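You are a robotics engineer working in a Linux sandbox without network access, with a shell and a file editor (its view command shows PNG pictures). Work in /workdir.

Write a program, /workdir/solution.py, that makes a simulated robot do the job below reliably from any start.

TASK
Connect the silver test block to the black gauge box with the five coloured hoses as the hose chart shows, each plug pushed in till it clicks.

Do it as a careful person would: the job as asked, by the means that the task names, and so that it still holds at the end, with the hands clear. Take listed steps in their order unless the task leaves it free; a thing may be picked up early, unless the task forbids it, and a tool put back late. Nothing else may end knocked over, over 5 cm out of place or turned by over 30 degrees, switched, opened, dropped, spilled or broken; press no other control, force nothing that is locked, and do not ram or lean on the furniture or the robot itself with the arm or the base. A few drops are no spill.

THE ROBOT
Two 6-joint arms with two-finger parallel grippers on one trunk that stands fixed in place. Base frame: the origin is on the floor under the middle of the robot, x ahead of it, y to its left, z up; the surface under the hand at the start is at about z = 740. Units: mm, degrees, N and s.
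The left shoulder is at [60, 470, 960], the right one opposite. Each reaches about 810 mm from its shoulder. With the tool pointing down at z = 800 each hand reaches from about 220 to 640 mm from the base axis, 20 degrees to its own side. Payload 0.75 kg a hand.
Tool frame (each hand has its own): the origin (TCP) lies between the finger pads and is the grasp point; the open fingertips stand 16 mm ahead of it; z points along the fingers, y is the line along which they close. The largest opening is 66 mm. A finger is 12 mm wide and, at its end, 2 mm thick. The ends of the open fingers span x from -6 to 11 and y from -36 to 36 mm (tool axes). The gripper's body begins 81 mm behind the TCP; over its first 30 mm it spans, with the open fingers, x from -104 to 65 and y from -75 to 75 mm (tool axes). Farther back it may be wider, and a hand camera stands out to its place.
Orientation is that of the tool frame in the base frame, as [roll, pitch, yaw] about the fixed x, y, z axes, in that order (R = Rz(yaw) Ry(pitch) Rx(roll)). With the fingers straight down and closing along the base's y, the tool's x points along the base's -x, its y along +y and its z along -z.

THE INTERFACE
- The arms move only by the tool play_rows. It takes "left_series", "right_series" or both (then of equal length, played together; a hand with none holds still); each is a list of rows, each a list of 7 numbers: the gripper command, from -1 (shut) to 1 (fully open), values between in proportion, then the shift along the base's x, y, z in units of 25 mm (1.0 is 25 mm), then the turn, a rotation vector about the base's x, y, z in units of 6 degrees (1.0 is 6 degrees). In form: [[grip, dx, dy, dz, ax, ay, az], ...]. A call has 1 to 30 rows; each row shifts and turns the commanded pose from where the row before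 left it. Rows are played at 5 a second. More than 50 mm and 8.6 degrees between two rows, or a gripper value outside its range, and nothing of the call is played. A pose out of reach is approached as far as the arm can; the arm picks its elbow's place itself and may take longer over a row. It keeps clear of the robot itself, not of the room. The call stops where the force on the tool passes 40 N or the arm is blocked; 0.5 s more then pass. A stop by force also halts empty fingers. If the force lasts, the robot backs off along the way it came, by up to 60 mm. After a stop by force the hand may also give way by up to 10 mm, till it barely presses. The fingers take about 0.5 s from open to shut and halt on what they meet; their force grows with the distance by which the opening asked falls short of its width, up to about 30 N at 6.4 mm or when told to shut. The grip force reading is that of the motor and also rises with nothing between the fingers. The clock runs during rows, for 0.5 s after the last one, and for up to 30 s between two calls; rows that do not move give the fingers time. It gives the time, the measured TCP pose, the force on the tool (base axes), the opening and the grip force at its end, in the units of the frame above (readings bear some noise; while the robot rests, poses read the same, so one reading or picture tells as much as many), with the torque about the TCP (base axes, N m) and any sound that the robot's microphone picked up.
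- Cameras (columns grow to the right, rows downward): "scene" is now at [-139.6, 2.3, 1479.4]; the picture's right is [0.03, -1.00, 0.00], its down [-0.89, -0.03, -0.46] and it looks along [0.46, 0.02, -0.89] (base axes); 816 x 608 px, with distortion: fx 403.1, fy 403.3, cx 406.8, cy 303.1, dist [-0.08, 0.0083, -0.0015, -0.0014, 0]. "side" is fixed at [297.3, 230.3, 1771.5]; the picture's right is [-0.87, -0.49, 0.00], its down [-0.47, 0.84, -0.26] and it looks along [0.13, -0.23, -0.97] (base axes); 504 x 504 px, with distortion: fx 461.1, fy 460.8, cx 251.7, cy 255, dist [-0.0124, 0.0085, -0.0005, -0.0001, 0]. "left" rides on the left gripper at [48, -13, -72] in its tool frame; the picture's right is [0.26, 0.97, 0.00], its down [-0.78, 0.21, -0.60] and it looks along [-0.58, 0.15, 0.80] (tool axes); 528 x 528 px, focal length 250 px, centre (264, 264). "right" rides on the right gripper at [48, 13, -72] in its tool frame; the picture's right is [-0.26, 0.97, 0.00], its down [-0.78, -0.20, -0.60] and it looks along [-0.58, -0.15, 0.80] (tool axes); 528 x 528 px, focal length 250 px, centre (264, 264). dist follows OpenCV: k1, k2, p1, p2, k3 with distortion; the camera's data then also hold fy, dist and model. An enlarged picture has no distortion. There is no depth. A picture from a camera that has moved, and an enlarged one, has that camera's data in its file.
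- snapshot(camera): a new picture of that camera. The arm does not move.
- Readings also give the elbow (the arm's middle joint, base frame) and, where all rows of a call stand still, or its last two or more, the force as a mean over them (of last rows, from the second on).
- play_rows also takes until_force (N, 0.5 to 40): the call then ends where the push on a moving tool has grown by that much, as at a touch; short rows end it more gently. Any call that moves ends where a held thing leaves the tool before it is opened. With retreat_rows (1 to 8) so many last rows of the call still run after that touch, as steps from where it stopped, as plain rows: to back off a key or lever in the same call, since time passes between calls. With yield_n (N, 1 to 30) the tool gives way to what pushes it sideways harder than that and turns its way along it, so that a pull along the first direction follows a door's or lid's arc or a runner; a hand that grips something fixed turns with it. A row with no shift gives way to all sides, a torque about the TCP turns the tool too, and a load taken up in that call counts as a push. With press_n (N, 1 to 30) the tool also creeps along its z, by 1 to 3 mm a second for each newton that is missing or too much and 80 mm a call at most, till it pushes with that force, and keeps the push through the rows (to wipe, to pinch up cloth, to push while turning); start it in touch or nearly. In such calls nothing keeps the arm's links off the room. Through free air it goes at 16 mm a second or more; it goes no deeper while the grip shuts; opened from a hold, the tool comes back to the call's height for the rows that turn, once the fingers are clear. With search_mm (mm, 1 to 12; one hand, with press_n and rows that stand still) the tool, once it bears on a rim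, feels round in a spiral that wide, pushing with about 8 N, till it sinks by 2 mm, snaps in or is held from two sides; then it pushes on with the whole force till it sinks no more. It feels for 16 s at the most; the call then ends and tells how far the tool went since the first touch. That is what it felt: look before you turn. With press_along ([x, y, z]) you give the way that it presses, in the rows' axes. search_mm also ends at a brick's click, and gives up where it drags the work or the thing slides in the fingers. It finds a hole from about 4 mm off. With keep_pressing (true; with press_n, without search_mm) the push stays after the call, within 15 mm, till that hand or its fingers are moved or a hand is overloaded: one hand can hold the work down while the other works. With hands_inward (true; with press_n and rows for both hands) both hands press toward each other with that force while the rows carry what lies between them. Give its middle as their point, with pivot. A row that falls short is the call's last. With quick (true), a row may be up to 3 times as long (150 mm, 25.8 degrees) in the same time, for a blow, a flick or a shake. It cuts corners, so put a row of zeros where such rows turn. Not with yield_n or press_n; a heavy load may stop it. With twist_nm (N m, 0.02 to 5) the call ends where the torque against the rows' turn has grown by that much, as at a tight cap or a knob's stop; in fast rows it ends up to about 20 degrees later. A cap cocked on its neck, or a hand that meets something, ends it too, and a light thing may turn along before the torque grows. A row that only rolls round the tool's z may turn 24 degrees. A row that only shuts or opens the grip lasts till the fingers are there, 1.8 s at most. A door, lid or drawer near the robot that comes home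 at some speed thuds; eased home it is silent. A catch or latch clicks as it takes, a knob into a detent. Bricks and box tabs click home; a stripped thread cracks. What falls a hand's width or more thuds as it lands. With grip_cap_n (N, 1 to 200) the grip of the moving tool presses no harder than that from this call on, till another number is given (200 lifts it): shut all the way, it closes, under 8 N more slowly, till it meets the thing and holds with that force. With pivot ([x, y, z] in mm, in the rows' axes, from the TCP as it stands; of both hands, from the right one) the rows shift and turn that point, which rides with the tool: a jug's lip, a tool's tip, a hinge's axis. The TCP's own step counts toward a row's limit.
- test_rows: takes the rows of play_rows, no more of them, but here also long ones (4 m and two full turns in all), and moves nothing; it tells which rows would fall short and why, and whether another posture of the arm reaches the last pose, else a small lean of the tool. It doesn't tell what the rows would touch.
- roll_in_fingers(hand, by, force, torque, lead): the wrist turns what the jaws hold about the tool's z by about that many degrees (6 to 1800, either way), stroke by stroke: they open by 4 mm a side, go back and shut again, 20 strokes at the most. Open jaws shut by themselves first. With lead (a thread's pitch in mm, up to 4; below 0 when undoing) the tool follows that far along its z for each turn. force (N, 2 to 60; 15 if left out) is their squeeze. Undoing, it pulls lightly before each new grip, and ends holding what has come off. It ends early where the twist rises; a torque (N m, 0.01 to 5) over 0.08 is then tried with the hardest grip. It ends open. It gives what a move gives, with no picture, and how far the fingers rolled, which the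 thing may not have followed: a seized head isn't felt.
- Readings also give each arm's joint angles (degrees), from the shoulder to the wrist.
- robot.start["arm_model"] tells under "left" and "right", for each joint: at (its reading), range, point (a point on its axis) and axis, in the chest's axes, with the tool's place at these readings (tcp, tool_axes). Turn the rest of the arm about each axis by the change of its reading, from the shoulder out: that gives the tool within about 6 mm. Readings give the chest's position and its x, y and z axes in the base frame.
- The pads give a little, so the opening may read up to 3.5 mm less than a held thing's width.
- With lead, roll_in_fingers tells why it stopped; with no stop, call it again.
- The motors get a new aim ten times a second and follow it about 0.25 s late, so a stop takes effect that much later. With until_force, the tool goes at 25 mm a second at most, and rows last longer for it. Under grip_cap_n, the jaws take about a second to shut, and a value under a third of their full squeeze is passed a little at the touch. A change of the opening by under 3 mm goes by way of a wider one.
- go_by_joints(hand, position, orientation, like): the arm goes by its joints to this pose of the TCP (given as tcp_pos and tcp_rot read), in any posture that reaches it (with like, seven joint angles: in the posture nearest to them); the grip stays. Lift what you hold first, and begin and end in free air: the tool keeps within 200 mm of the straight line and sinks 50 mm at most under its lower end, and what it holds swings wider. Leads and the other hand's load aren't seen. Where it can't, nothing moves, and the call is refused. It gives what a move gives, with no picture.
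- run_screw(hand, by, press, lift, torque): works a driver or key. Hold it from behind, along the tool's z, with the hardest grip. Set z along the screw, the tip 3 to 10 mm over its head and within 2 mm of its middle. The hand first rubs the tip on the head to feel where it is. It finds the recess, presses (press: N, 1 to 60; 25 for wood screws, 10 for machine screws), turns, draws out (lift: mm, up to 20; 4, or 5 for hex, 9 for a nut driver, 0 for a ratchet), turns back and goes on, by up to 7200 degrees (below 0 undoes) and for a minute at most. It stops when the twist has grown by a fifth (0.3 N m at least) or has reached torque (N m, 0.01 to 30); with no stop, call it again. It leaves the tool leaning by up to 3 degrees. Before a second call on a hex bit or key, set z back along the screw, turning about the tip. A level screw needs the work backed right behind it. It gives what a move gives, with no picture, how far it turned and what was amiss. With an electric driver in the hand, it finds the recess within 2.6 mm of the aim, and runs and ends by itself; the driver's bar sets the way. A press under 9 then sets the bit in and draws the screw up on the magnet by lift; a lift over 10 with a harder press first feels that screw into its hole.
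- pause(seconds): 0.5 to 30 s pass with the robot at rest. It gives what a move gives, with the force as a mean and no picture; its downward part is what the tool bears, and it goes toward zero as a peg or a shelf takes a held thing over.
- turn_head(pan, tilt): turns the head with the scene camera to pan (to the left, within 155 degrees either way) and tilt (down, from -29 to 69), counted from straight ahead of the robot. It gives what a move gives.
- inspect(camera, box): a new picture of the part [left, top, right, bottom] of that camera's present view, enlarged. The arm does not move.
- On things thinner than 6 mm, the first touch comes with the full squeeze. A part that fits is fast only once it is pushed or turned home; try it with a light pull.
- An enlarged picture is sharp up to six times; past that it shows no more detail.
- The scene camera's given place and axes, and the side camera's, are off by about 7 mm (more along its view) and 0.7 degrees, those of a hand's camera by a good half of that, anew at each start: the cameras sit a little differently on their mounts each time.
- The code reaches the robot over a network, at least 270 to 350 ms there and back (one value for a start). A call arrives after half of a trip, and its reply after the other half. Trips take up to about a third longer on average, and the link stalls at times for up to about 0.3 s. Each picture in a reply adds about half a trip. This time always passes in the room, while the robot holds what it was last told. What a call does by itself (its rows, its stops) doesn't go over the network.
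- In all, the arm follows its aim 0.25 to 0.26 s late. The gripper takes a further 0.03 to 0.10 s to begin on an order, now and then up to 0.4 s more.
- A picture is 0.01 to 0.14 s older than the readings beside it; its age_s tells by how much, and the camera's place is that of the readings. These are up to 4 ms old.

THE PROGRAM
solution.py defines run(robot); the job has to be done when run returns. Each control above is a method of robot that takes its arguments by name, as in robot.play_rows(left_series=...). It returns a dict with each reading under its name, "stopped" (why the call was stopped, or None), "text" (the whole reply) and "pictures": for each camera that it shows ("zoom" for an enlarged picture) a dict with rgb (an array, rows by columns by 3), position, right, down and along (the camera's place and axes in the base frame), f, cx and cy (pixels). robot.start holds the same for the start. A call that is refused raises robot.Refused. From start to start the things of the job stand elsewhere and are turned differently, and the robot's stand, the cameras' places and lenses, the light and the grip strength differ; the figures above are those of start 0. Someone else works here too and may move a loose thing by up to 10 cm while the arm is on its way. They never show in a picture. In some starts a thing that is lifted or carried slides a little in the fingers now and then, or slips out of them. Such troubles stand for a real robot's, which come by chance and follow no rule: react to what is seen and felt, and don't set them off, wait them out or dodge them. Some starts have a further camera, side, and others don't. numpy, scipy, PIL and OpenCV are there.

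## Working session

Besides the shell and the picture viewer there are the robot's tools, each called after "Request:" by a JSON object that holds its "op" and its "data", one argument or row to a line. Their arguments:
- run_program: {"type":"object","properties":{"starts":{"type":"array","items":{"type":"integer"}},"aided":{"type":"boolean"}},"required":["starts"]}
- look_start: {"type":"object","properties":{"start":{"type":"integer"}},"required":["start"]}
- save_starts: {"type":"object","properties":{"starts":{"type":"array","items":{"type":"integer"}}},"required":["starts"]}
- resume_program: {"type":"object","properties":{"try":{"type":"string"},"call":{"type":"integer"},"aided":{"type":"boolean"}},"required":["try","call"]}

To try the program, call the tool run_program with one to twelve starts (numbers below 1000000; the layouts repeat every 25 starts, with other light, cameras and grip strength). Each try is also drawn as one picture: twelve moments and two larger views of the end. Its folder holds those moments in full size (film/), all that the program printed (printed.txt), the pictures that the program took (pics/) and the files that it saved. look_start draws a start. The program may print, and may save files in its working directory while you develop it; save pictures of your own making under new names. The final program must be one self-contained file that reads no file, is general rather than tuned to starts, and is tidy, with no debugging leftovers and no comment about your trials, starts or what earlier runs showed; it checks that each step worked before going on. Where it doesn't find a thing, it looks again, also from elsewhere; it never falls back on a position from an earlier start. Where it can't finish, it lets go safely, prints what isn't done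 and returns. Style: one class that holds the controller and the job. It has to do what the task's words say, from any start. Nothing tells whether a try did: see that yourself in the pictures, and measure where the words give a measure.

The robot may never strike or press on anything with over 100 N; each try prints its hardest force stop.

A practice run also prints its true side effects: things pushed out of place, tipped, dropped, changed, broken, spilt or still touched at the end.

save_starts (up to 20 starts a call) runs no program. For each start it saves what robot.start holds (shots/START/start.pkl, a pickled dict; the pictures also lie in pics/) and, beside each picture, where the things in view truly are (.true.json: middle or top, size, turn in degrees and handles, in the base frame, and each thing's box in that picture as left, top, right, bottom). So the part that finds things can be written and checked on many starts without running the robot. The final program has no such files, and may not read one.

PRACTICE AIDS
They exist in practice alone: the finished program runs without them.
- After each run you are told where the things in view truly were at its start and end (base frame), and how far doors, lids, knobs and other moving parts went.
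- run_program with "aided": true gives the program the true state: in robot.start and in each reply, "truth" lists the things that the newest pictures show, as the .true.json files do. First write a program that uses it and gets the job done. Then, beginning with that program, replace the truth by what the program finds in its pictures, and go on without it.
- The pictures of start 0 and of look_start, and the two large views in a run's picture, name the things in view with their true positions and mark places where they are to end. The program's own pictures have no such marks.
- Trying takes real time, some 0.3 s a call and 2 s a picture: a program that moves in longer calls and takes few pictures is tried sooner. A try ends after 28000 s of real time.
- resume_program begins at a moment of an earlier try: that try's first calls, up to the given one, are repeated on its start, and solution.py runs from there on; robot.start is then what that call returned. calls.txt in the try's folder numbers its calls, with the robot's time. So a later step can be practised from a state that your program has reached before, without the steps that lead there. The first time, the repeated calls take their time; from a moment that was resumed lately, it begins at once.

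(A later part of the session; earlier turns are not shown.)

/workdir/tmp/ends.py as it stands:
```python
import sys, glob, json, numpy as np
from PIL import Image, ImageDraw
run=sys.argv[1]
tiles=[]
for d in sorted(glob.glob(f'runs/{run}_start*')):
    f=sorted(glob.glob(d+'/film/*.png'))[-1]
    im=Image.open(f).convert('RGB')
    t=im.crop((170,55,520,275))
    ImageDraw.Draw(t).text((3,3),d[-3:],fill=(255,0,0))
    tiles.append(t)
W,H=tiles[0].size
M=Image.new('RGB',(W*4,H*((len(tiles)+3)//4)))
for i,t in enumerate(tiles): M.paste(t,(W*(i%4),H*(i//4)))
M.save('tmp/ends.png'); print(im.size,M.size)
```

Request:
{"op": "run_program", "data": {
  "starts": [215,224,225,226,227,228,229,230,231,232,233,234],
  "aided": false
}}

```text
start 215: the program ran to its end; ended at 665 s after 502 calls; force stops 0; side effects: none; picture: runs/055_start215/film.png
truly, at the start (base frame, mm): blue test hose middle [374.0, -4.0, 743.0]; blue test plug middle [380.0, 270.0, 749.0], turned 0.0 degrees; blue test plug middle [368.0, -278.0, 749.0], turned 1.0 degrees; green test hose middle [231.0, -68.0, 743.0]; green test plug middle [227.0, 206.0, 749.0], turned 171.0 degrees; green test plug middle [234.0, -342.0, 749.0], turned 2.0 degrees; red test hose middle [338.0, -48.0, 743.0]; red test plug middle [343.0, 226.0, 749.0], turned 4.0 degrees; red test plug middle [333.0, -322.0, 749.0], turned 0.0 degrees; yellow test hose middle [408.0, -83.0, 743.0]; yellow test plug middle [411.0, 191.0, 749.0], turned 0.0 degrees; yellow test plug middle [405.0, -357.0, 749.0], turned 5.0 degrees; white test hose middle [282.0, -107.0, 743.0]; white test plug middle [293.0, 167.0, 749.0], turned 168.0 degrees; white test plug middle [270.0, -381.0, 749.0], turned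 -2.0 degrees; silver test block middle [482.0, 121.0, 773.0], turned -87.0 degrees
truly, at the end (base frame, mm): blue test hose middle [319.0, 65.0, 758.0]; blue test plug middle [426.0, 218.0, 776.0], turned 74.0 degrees; blue test plug middle [470.0, -71.0, 776.0], turned -124.0 degrees; green test hose middle [325.0, -8.0, 763.0]; green test plug middle [428.0, 168.0, 776.0], turned -87.0 degrees; green test plug middle [459.0, -181.0, 776.0], turned -95.0 degrees; red test hose middle [314.0, -16.0, 755.0]; red test plug middle [430.0, 118.0, 776.0], turned 81.0 degrees; red test plug middle [465.0, -126.0, 776.0], turned 111.0 degrees; yellow test hose middle [327.0, -109.0, 758.0]; yellow test plug middle [433.0, 68.0, 776.0], turned 112.0 degrees; yellow test plug middle [449.0, -290.0, 776.0], turned 88.0 degrees; white test hose middle [315.0, -125.0, 755.0]; white test plug middle [436.0, 18.0, 776.0], turned -82.0 degrees; white test plug middle [454.0, -236.0, 776.0], turned -153.0 degrees; red check valve middle [310.0, -484.0, 755.0], turned 170.0 degrees
All five hoses are connected.

start 224: the program ran to its end; ended at 775 s after 503 calls; force stops 0; side effects: none; picture: runs/055_start224/film.png
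truly, at the start (base frame, mm): blue test hose middle [461.0, 67.0, 744.0]; blue test plug middle [467.0, 341.0, 748.0], turned -178.0 degrees; blue test plug middle [441.0, -206.0, 747.0], turned -4.0 degrees; green test hose middle [245.0, 102.0, 743.0]; green test plug middle [247.0, 376.0, 749.0], turned 170.0 degrees; green test plug middle [244.0, -172.0, 749.0], turned 1.0 degrees; red test hose middle [293.0, 59.0, 743.0]; red test plug middle [304.0, 333.0, 749.0], turned 2.0 degrees; red test plug middle [282.0, -215.0, 749.0], turned -2.0 degrees; yellow test hose middle [442.0, 101.0, 745.0]; yellow test plug middle [389.0, 368.0, 747.0], turned 3.0 degrees; yellow test plug middle [492.0, -166.0, 748.0], turned -177.0 degrees; white test hose middle [332.0, 155.0, 743.0]; white test plug middle [366.0, 427.0, 749.0], turned 145.0 degrees; white test plug middle [297.0, -117.0, 749.0], turned -6.0 degrees; black gauge box middle [564.0, -36.0, 776.0], turned -92.0 degrees
truly, at the end (base frame, mm): blue test hose middle [393.0, 236.0, 760.0]; blue test plug middle [521.0, 390.0, 776.0], turned 82.0 degrees; blue test plug middle [511.0, 75.0, 776.0], turned -95.0 degrees; green test hose middle [404.0, 156.0, 764.0]; green test plug middle [518.0, 340.0, 776.0], turned 94.0 degrees; green test plug middle [507.0, -35.0, 776.0], turned -97.0 degrees; red test hose middle [381.0, 158.0, 755.0]; red test plug middle [513.0, 290.0, 776.0], turned 73.0 degrees; red test plug middle [509.0, 20.0, 776.0], turned -93.0 degrees; yellow test hose middle [403.0, 52.0, 762.0]; yellow test plug middle [510.0, 240.0, 776.0], turned 70.0 degrees; yellow test plug middle [504.0, -144.0, 776.0], turned 154.0 degrees; white test hose middle [378.0, 56.0, 754.0];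 white test plug middle [506.0, 191.0, 776.0], turned 65.0 degrees; white test plug middle [506.0, -90.0, 776.0], turned 175.0 degrees; blue check valve middle [310.0, -391.0, 755.0], turned 130.0 degrees
All five hoses are connected.

start 225: the program ran to its end; ended at 561 s after 393 calls; force stops 0; side effects: none; picture: runs/055_start225/film.png
truly, at the start (base frame, mm): blue test hose middle [419.0, 43.0, 743.0]; blue test plug middle [413.0, 317.0, 749.0], turned 9.0 degrees; blue test plug middle [413.0, -231.0, 749.0], turned 169.0 degrees; green test hose middle [271.0, -36.0, 743.0]; green test plug middle [274.0, 238.0, 749.0], turned 170.0 degrees; green test plug middle [268.0, -310.0, 749.0], turned 0.0 degrees; red test hose middle [396.0, -43.0, 743.0]; red test plug middle [402.0, 232.0, 749.0], turned 162.0 degrees; red test plug middle [397.0, -317.0, 749.0], turned 173.0 degrees; yellow test hose middle [449.0, -39.0, 743.0]; yellow test plug middle [458.0, 235.0, 749.0], turned -1.0 degrees; yellow test plug middle [441.0, -313.0, 749.0], turned 1.0 degrees; white test hose middle [328.0, 29.0, 743.0]; white test plug middle [327.0, 304.0, 749.0], turned 171.0 degrees; white test plug middle [329.0, -244.0, 749.0], turned 1.0 degrees; black gauge box middle [551.0, -132.0, 776.0], turned -82.0 degrees
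truly, at the end (base frame, mm): blue test hose middle [369.0, 114.0, 755.0]; blue test plug middle [506.0, 275.0, 776.0], turned 24.0 degrees; blue test plug middle [479.0, -31.0, 776.0], turned -95.0 degrees; green test hose middle [392.0, 34.0, 764.0]; green test plug middle [511.0, 225.0, 776.0], turned 170.0 degrees; green test plug middle [495.0, -140.0, 776.0], turned 97.0 degrees; red test hose middle [372.0, 40.0, 754.0]; red test plug middle [517.0, 175.0, 776.0], turned -63.0 degrees; red test plug middle [486.0, -86.0, 776.0], turned 133.0 degrees; yellow test hose middle [412.0, -70.0, 755.0]; yellow test plug middle [522.0, 126.0, 776.0], turned -100.0 degrees; yellow test plug middle [510.0, -249.0, 776.0], turned 117.0 degrees; white test hose middle [387.0, -61.0, 757.0]; white test plug middle [529.0, 76.0, 776.0], turned -84.0 degrees; white test plug middle [503.0, -195.0, 776.0], turned 118.0 degrees; blue check valve middle [360.0, -491.0, 755.0], turned 130.0 degrees
All five hoses are connected.

start 226: the program ran to its end; ended at 639 s after 433 calls; force stops 0; side effects: none; picture: runs/055_start226/film.png
truly, at the start (base frame, mm): blue test hose middle [451.0, -59.0, 744.0]; blue test plug middle [507.0, 207.0, 748.0], turned -179.0 degrees; blue test plug middle [426.0, -326.0, 747.0], turned 10.0 degrees; green test hose middle [304.0, -88.0, 743.0]; green test plug middle [288.0, 185.0, 749.0], turned 174.0 degrees; green test plug middle [319.0, -362.0, 749.0], turned 4.0 degrees; red test hose middle [385.0, -81.0, 743.0]; red test plug middle [379.0, 193.0, 749.0], turned 5.0 degrees; red test plug middle [391.0, -354.0, 749.0], turned 2.0 degrees; yellow test hose middle [463.0, -45.0, 743.0]; yellow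 test plug middle [462.0, 229.0, 749.0], turned -179.0 degrees; yellow test plug middle [463.0, -319.0, 749.0], turned 1.0 degrees; white test hose middle [360.0, -14.0, 743.0]; white test plug middle [366.0, 260.0, 749.0], turned 153.0 degrees; white test plug middle [353.0, -287.0, 749.0], turned 0.0 degrees; silver test block middle [612.0, 133.0, 773.0], turned -78.0 degrees
truly, at the end (base frame, mm): blue test hose middle [434.0, 66.0, 758.0]; blue test plug middle [540.0, 220.0, 776.0], turned 101.0 degrees; blue test plug middle [583.0, -83.0, 776.0], turned 76.0 degrees; green test hose middle [431.0, -8.0, 762.0]; green test plug middle [549.0, 172.0, 776.0], turned 159.0 degrees; green test plug middle [550.0, -188.0, 776.0], turned 79.0 degrees; red test hose middle [429.0, 3.0, 755.0]; red test plug middle [560.0, 123.0, 776.0], turned -74.0 degrees; red test plug middle [566.0, -136.0, 776.0], turned -114.0 degrees; yellow test hose middle [430.0, -100.0, 760.0]; yellow test plug middle [571.0, 74.0, 776.0], turned -79.0 degrees; yellow test plug middle [517.0, -293.0, 776.0], turned 89.0 degrees; white test hose middle [430.0, -83.0, 754.0]; white test plug middle [582.0, 25.0, 776.0], turned -77.0 degrees; white test plug middle [534.0, -241.0, 776.0], turned -159.0 degrees; red check valve middle [360.0, -484.0, 755.0], turned 170.0 degrees
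All five hoses are connected.

start 227: the program ran to its end; ended at 636 s after 444 calls; force stops 0; side effects: none; picture: runs/055_start227/film.png
truly, at the start (base frame, mm): blue test hose middle [363.0, 66.0, 743.0]; blue test plug middle [364.0, 340.0, 749.0], turned 1.0 degrees; blue test plug middle [363.0, -208.0, 749.0], turned 2.0 degrees; green test hose middle [225.0, 77.0, 743.0]; green test plug middle [218.0, 351.0, 749.0], turned 175.0 degrees; green test plug middle [232.0, -197.0, 749.0], turned 2.0 degrees; red test hose middle [302.0, -36.0, 744.0]; red test plug middle [335.0, 236.0, 748.0], turned 178.0 degrees; red test plug middle [263.0, -307.0, 747.0], turned -8.0 degrees; yellow test hose middle [411.0, 94.0, 743.0]; yellow test plug middle [427.0, 368.0, 749.0], turned -3.0 degrees; yellow test plug middle [394.0, -179.0, 749.0], turned 2.0 degrees; white test hose middle [296.0, 50.0, 743.0]; white test plug middle [305.0, 320.0, 749.0], turned -14.0 degrees; white test plug middle [290.0, -219.0, 749.0], turned -13.0 degrees; silver test block middle [554.0, 237.0, 773.0], turned -92.0 degrees
truly, at the end (base frame, mm): blue test hose middle [363.0, 205.0, 759.0]; blue test plug middle [505.0, 339.0, 776.0], turned 88.0 degrees; blue test plug middle [477.0, 45.0, 776.0], turned -100.0 degrees; green test hose middle [365.0, 124.0, 764.0]; green test plug middle [503.0, 289.0, 776.0], turned 96.0 degrees; green test plug middle [459.0, -63.0, 776.0], turned 78.0 degrees; red test hose middle [352.0, 133.0, 755.0]; red test plug middle [502.0, 239.0, 776.0], turned 87.0 degrees; red test plug middle [467.0, -9.0, 776.0], turned 83.0 degrees; yellow test hose middle [359.0, 23.0, 755.0]; yellow test plug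 middle [500.0, 189.0, 776.0], turned -64.0 degrees; yellow test plug middle [440.0, -171.0, 776.0], turned -115.0 degrees; white test hose middle [343.0, 29.0, 756.0]; white test plug middle [498.0, 139.0, 776.0], turned 74.0 degrees; white test plug middle [450.0, -118.0, 776.0], turned 86.0 degrees; blue check valve middle [310.0, -441.0, 755.0], turned 130.0 degrees
All five hoses are connected.

start 228: the program ran to its end; ended at 625 s after 457 calls; force stops 0; side effects: none; picture: runs/055_start228/film.png
truly, at the start (base frame, mm): blue test hose middle [380.0, 94.0, 743.0]; blue test plug middle [381.0, 368.0, 749.0], turned 1.0 degrees; blue test plug middle [380.0, -180.0, 749.0], turned 2.0 degrees; green test hose middle [241.0, -16.0, 743.0]; green test plug middle [245.0, 258.0, 749.0], turned 170.0 degrees; green test plug middle [237.0, -290.0, 749.0], turned 0.0 degrees; red test hose middle [350.0, 22.0, 743.0]; red test plug middle [344.0, 296.0, 749.0], turned 5.0 degrees; red test plug middle [355.0, -252.0, 749.0], turned 2.0 degrees; yellow test hose middle [413.0, 56.0, 743.0]; yellow test plug middle [413.0, 330.0, 749.0], turned 1.0 degrees; yellow test plug middle [413.0, -218.0, 749.0], turned 3.0 degrees; white test hose middle [301.0, 71.0, 743.0]; white test plug middle [312.0, 345.0, 749.0], turned 168.0 degrees; white test plug middle [289.0, -203.0, 749.0], turned -1.0 degrees; black gauge box middle [510.0, -90.0, 776.0], turned -98.0 degrees
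truly, at the end (base frame, mm): blue test hose middle [320.0, 175.0, 761.0]; blue test plug middle [428.0, 323.0, 776.0], turned 97.0 degrees; blue test plug middle [468.0, 27.0, 776.0], turned 128.0 degrees; green test hose middle [326.0, 93.0, 761.0]; green test plug middle [432.0, 273.0, 776.0], turned -85.0 degrees; green test plug middle [453.0, -82.0, 776.0], turned -100.0 degrees; red test hose middle [315.0, 96.0, 755.0]; red test plug middle [438.0, 224.0, 776.0], turned -56.0 degrees; red test plug middle [461.0, -28.0, 776.0], turned -101.0 degrees; yellow test hose middle [328.0, -6.0, 754.0]; yellow test plug middle [443.0, 174.0, 776.0], turned 95.0 degrees; yellow test plug middle [439.0, -191.0, 775.0], turned 119.0 degrees; white test hose middle [315.0, -6.0, 756.0]; white test plug middle [448.0, 124.0, 776.0], turned 30.0 degrees; white test plug middle [446.0, -137.0, 776.0], turned 177.0 degrees; blue check valve middle [310.0, -441.0, 755.0], turned 130.0 degrees
All five hoses are connected.

start 229: the program ran to its end; ended at 1023 s after 681 calls; force stops 0; side effects: none; picture: runs/055_start229/film.png
truly, at the start (base frame, mm): blue test hose middle [426.0, 91.0, 745.0]; blue test plug middle [413.0, 363.0, 747.0], turned 0.0 degrees; blue test plug middle [426.0, -182.0, 748.0], turned 176.0 degrees; green test hose middle [296.0, 62.0, 743.0]; green test plug middle [283.0, 336.0, 749.0], turned 173.0 degrees; green test plug middle [308.0, -212.0, 749.0], turned 3.0 degrees; red test hose middle [459.0, 108.0, 743.0]; red test plug middle [493.0, 376.0, 749.0], turned -175.0 degrees; red test plug middle [374.0, -152.0, 749.0], turned 158.0 degrees; yellow test hose middle [578.0, 41.0, 743.0]; yellow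 test plug middle [512.0, 307.0, 749.0], turned 14.0 degrees; yellow test plug middle [645.0, -225.0, 749.0], turned -166.0 degrees; white test hose middle [332.0, 133.0, 743.0]; white test plug middle [343.0, 407.0, 749.0], turned 168.0 degrees; white test plug middle [321.0, -141.0, 749.0], turned -1.0 degrees; blue check valve middle [360.0, -277.0, 755.0], turned 90.0 degrees
truly, at the end (base frame, mm): blue test hose middle [410.0, 204.0, 756.0]; blue test plug middle [568.0, 365.0, 776.0], turned 92.0 degrees; blue test plug middle [490.0, 64.0, 776.0], turned -90.0 degrees; green test hose middle [421.0, 147.0, 763.0]; green test plug middle [570.0, 315.0, 776.0], turned 92.0 degrees; green test plug middle [489.0, -45.0, 776.0], turned 90.0 degrees; red test hose middle [404.0, 159.0, 756.0]; red test plug middle [571.0, 266.0, 776.0], turned -89.0 degrees; red test plug middle [489.0, 10.0, 776.0], turned -92.0 degrees; yellow test hose middle [426.0, 39.0, 756.0]; yellow test plug middle [488.0, -155.0, 776.0], turned 89.0 degrees; yellow test plug middle [573.0, 216.0, 776.0], turned 92.0 degrees; white test hose middle [406.0, 49.0, 757.0]; white test plug middle [575.0, 166.0, 776.0], turned -69.0 degrees; white test plug middle [489.0, -101.0, 776.0], turned -114.0 degrees; blue check valve middle [360.0, -391.0, 755.0], turned 130.0 degrees
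All five hoses are connected.

start 230: the program ran to its end; ended at 553 s after 378 calls; force stops 0; side effects: none; picture: runs/055_start230/film.png
truly, at the start (base frame, mm): blue test hose middle [421.0, 80.0, 743.0]; blue test plug middle [421.0, 354.0, 749.0], turned 1.0 degrees; blue test plug middle [421.0, -195.0, 749.0], turned 2.0 degrees; green test hose middle [289.0, 41.0, 743.0]; green test plug middle [287.0, 315.0, 749.0], turned 171.0 degrees; green test plug middle [290.0, -233.0, 749.0], turned 1.0 degrees; red test hose middle [385.0, 62.0, 743.0]; red test plug middle [387.0, 336.0, 749.0], turned 4.0 degrees; red test plug middle [382.0, -212.0, 749.0], turned 0.0 degrees; yellow test hose middle [463.0, 56.0, 743.0]; yellow test plug middle [463.0, 330.0, 749.0], turned 1.0 degrees; yellow test plug middle [463.0, -219.0, 749.0], turned 3.0 degrees; white test hose middle [331.0, 68.0, 743.0]; white test plug middle [319.0, 342.0, 749.0], turned 173.0 degrees; white test plug middle [344.0, -205.0, 749.0], turned 4.0 degrees; blue check valve middle [360.0, -327.0, 755.0], turned 90.0 degrees
truly, at the end (base frame, mm): blue test hose middle [380.0, 144.0, 754.0]; blue test plug middle [491.0, 315.0, 776.0], turned 61.0 degrees; blue test plug middle [520.0, 25.0, 776.0], turned -80.0 degrees; green test hose middle [412.0, 66.0, 762.0]; green test plug middle [509.0, 268.0, 776.0], turned 143.0 degrees; green test plug middle [543.0, -83.0, 776.0], turned -76.0 degrees; red test hose middle [399.0, 73.0, 755.0]; red test plug middle [527.0, 222.0, 776.0], turned -22.0 degrees; red test plug middle [532.0, -29.0, 776.0], turned -80.0 degrees; yellow test hose middle [448.0, -30.0, 755.0]; yellow test plug middle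 [546.0, 175.0, 776.0], turned 110.0 degrees; yellow test plug middle [566.0, -190.0, 776.0], turned -150.0 degrees; white test hose middle [430.0, -21.0, 758.0]; white test plug middle [564.0, 129.0, 776.0], turned -64.0 degrees; white test plug middle [555.0, -137.0, 776.0], turned -98.0 degrees; blue check valve middle [360.0, -441.0, 755.0], turned 130.0 degrees
All five hoses are connected.

start 231: the program ran to its end; ended at 632 s after 465 calls; force stops 0; side effects: none; picture: runs/055_start231/film.png
truly, at the start (base frame, mm): blue test hose middle [363.0, 112.0, 743.0]; blue test plug middle [364.0, 386.0, 749.0], turned 1.0 degrees; blue test plug middle [363.0, -162.0, 749.0], turned 2.0 degrees; green test hose middle [231.0, 119.0, 743.0]; green test plug middle [232.0, 393.0, 749.0], turned 170.0 degrees; green test plug middle [230.0, -155.0, 749.0], turned 1.0 degrees; red test hose middle [329.0, 105.0, 743.0]; red test plug middle [329.0, 380.0, 749.0], turned 2.0 degrees; red test plug middle [329.0, -169.0, 749.0], turned 1.0 degrees; yellow test hose middle [486.0, 49.0, 743.0]; yellow test plug middle [506.0, 323.0, 749.0], turned -3.0 degrees; yellow test plug middle [466.0, -224.0, 749.0], turned 2.0 degrees; white test hose middle [284.0, 117.0, 743.0]; white test plug middle [290.0, 391.0, 749.0], turned 169.0 degrees; white test plug middle [278.0, -157.0, 749.0], turned 0.0 degrees; black gauge box middle [553.0, -34.0, 776.0], turned -95.0 degrees
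truly, at the end (base frame, mm): blue test hose middle [392.0, 245.0, 757.0]; blue test plug middle [531.0, 385.0, 776.0], turned 87.0 degrees; blue test plug middle [504.0, 80.0, 776.0], turned -96.0 degrees; green test hose middle [403.0, 158.0, 764.0]; green test plug middle [531.0, 335.0, 776.0], turned 91.0 degrees; green test plug middle [496.0, -29.0, 776.0], turned 86.0 degrees; red test hose middle [383.0, 168.0, 754.0]; red test plug middle [530.0, 285.0, 776.0], turned 61.0 degrees; red test plug middle [500.0, 25.0, 776.0], turned -97.0 degrees; yellow test hose middle [401.0, 54.0, 755.0]; yellow test plug middle [528.0, 235.0, 776.0], turned 19.0 degrees; yellow test plug middle [487.0, -139.0, 776.0], turned -121.0 degrees; white test hose middle [380.0, 65.0, 757.0]; white test plug middle [527.0, 185.0, 776.0], turned 91.0 degrees; white test plug middle [491.0, -84.0, 776.0], turned 136.0 degrees; blue check valve middle [310.0, -391.0, 755.0], turned 130.0 degrees
All five hoses are connected.

start 232: the program ran to its end; ended at 690 s after 470 calls; force stops 0; side effects: none; picture: runs/055_start232/film.png
truly, at the start (base frame, mm): blue test hose middle [467.0, 29.0, 745.0]; blue test plug middle [418.0, 297.0, 747.0], turned 4.0 degrees; blue test plug middle [493.0, -238.0, 748.0], turned 172.0 degrees; green test hose middle [313.0, -75.0, 743.0]; green test plug middle [313.0, 198.0, 749.0], turned -179.0 degrees; green test plug middle [313.0, -349.0, 749.0], turned -1.0 degrees; red test hose middle [391.0, -6.0, 743.0]; red test plug middle [377.0, 268.0, 749.0], turned 7.0 degrees; red test plug middle [404.0, -280.0, 749.0], turned 4.0 degrees; yellow test hose middle [490.0, -46.0, 746.0]; yellow test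 plug middle [478.0, 225.0, 748.0], turned 179.0 degrees; yellow test plug middle [506.0, -318.0, 747.0], turned -3.0 degrees; white test hose middle [310.0, -31.0, 745.0]; white test plug middle [266.0, 237.0, 747.0], turned 0.0 degrees; white test plug middle [362.0, -298.0, 748.0], turned -178.0 degrees; black gauge box middle [615.0, -127.0, 776.0], turned -89.0 degrees
truly, at the end (base frame, mm): blue test hose middle [419.0, 116.0, 757.0]; blue test plug middle [540.0, 274.0, 776.0], turned -80.0 degrees; blue test plug middle [555.0, -19.0, 776.0], turned -89.0 degrees; green test hose middle [437.0, 41.0, 762.0]; green test plug middle [548.0, 225.0, 776.0], turned -106.0 degrees; green test plug middle [557.0, -129.0, 776.0], turned -76.0 degrees; red test hose middle [423.0, 54.0, 756.0]; red test plug middle [556.0, 176.0, 776.0], turned -68.0 degrees; red test plug middle [557.0, -74.0, 776.0], turned -91.0 degrees; yellow test hose middle [454.0, -63.0, 752.0]; yellow test plug middle [564.0, 127.0, 776.0], turned 100.0 degrees; yellow test plug middle [561.0, -239.0, 776.0], turned 92.0 degrees; white test hose middle [433.0, -58.0, 758.0]; white test plug middle [572.0, 77.0, 776.0], turned -82.0 degrees; white test plug middle [560.0, -184.0, 776.0], turned -89.0 degrees; blue check valve middle [360.0, -491.0, 755.0], turned 130.0 degrees
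All five hoses are connected.

start 233: the program ran to its end; ended at 756 s after 479 calls; force stops 0; side effects: none; picture: runs/055_start233/film.png
truly, at the start (base frame, mm): blue test hose middle [371.0, 84.0, 743.0]; blue test plug middle [370.0, 358.0, 749.0], turned 1.0 degrees; blue test plug middle [372.0, -190.0, 749.0], turned 2.0 degrees; green test hose middle [233.0, 57.0, 743.0]; green test plug middle [223.0, 331.0, 749.0], turned 173.0 degrees; green test plug middle [243.0, -217.0, 749.0], turned 3.0 degrees; red test hose middle [327.0, 54.0, 743.0]; red test plug middle [327.0, 328.0, 749.0], turned 5.0 degrees; red test plug middle [326.0, -220.0, 749.0], turned 1.0 degrees; yellow test hose middle [528.0, -23.0, 743.0]; yellow test plug middle [471.0, 245.0, 749.0], turned 13.0 degrees; yellow test plug middle [584.0, -291.0, 749.0], turned 70.0 degrees; white test hose middle [286.0, 85.0, 743.0]; white test plug middle [295.0, 358.0, 749.0], turned 169.0 degrees; white test plug middle [277.0, -189.0, 749.0], turned -1.0 degrees; black gauge box middle [529.0, -81.0, 778.0], turned -84.0 degrees
truly, at the end (base frame, mm): blue test hose middle [383.0, 177.0, 769.0]; blue test plug middle [518.0, 332.0, 776.0], turned -90.0 degrees; blue test plug middle [452.0, 21.0, 776.0], turned -81.0 degrees; green test hose middle [388.0, 96.0, 764.0]; green test plug middle [518.0, 282.0, 775.0], turned -3.0 degrees; green test plug middle [468.0, -88.0, 776.0], turned -88.0 degrees; red test hose middle [363.0, 104.0, 754.0]; red test plug middle [518.0, 232.0, 776.0], turned 89.0 degrees; red test plug middle [460.0, -34.0, 776.0], turned 100.0 degrees; yellow test hose middle [397.0, -9.0, 756.0]; yellow test plug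 middle [483.0, -197.0, 776.0], turned 95.0 degrees; yellow test plug middle [519.0, 182.0, 776.0], turned 92.0 degrees; white test hose middle [371.0, 3.0, 758.0]; white test plug middle [518.0, 132.0, 776.0], turned 30.0 degrees; white test plug middle [476.0, -143.0, 776.0], turned -135.0 degrees; blue check valve middle [310.0, -441.0, 755.0], turned 130.0 degrees
All five hoses are connected.

start 234: the program ran to its end; ended at 637 s after 447 calls; force stops 0; side effects: none; picture: runs/055_start234/film.png
truly, at the start (base frame, mm): blue test hose middle [375.0, 16.0, 745.0]; blue test plug middle [366.0, 290.0, 747.0], turned 3.0 degrees; blue test plug middle [385.0, -258.0, 748.0], turned -174.0 degrees; green test hose middle [233.0, 0.0, 743.0]; green test plug middle [232.0, 274.0, 749.0], turned 171.0 degrees; green test plug middle [234.0, -274.0, 749.0], turned 1.0 degrees; red test hose middle [340.0, -48.0, 743.0]; red test plug middle [310.0, 223.0, 749.0], turned 0.0 degrees; red test plug middle [374.0, -319.0, 749.0], turned 4.0 degrees; yellow test hose middle [329.0, -71.0, 748.0]; yellow test plug middle [407.0, 191.0, 747.0], turned 162.0 degrees; yellow test plug middle [291.0, -341.0, 747.0], turned -4.0 degrees; white test hose middle [365.0, 44.0, 746.0]; white test plug middle [301.0, 310.0, 747.0], turned 12.0 degrees; white test plug middle [429.0, -222.0, 748.0], turned -165.0 degrees; silver test block middle [491.0, 166.0, 773.0], turned -90.0 degrees
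truly, at the end (base frame, mm): blue test hose middle [341.0, 85.0, 755.0]; blue test plug middle [438.0, 265.0, 776.0], turned -87.0 degrees; blue test plug middle [467.0, -42.0, 776.0], turned -84.0 degrees; green test hose middle [349.0, 18.0, 766.0]; green test plug middle [439.0, 216.0, 776.0], turned 160.0 degrees; green test plug middle [477.0, -151.0, 776.0], turned -83.0 degrees; red test hose middle [326.0, 24.0, 755.0]; red test plug middle [439.0, 166.0, 776.0], turned 93.0 degrees; red test plug middle [472.0, -96.0, 776.0], turned -162.0 degrees; yellow test hose middle [365.0, -71.0, 756.0]; yellow test plug middle [439.0, 115.0, 776.0], turned 91.0 degrees; yellow test plug middle [489.0, -260.0, 776.0], turned 95.0 degrees; white test hose middle [354.0, -47.0, 755.0]; white test plug middle [440.0, 66.0, 776.0], turned -90.0 degrees; white test plug middle [483.0, -206.0, 776.0], turned -86.0 degrees; blue check valve middle [310.0, -491.0, 755.0], turned 130.0 degrees
All five hoses are connected.
```

```bash
cd /workdir && python3 tmp/ends.py 055
```

```text
(640, 400) (1400, 660)
```

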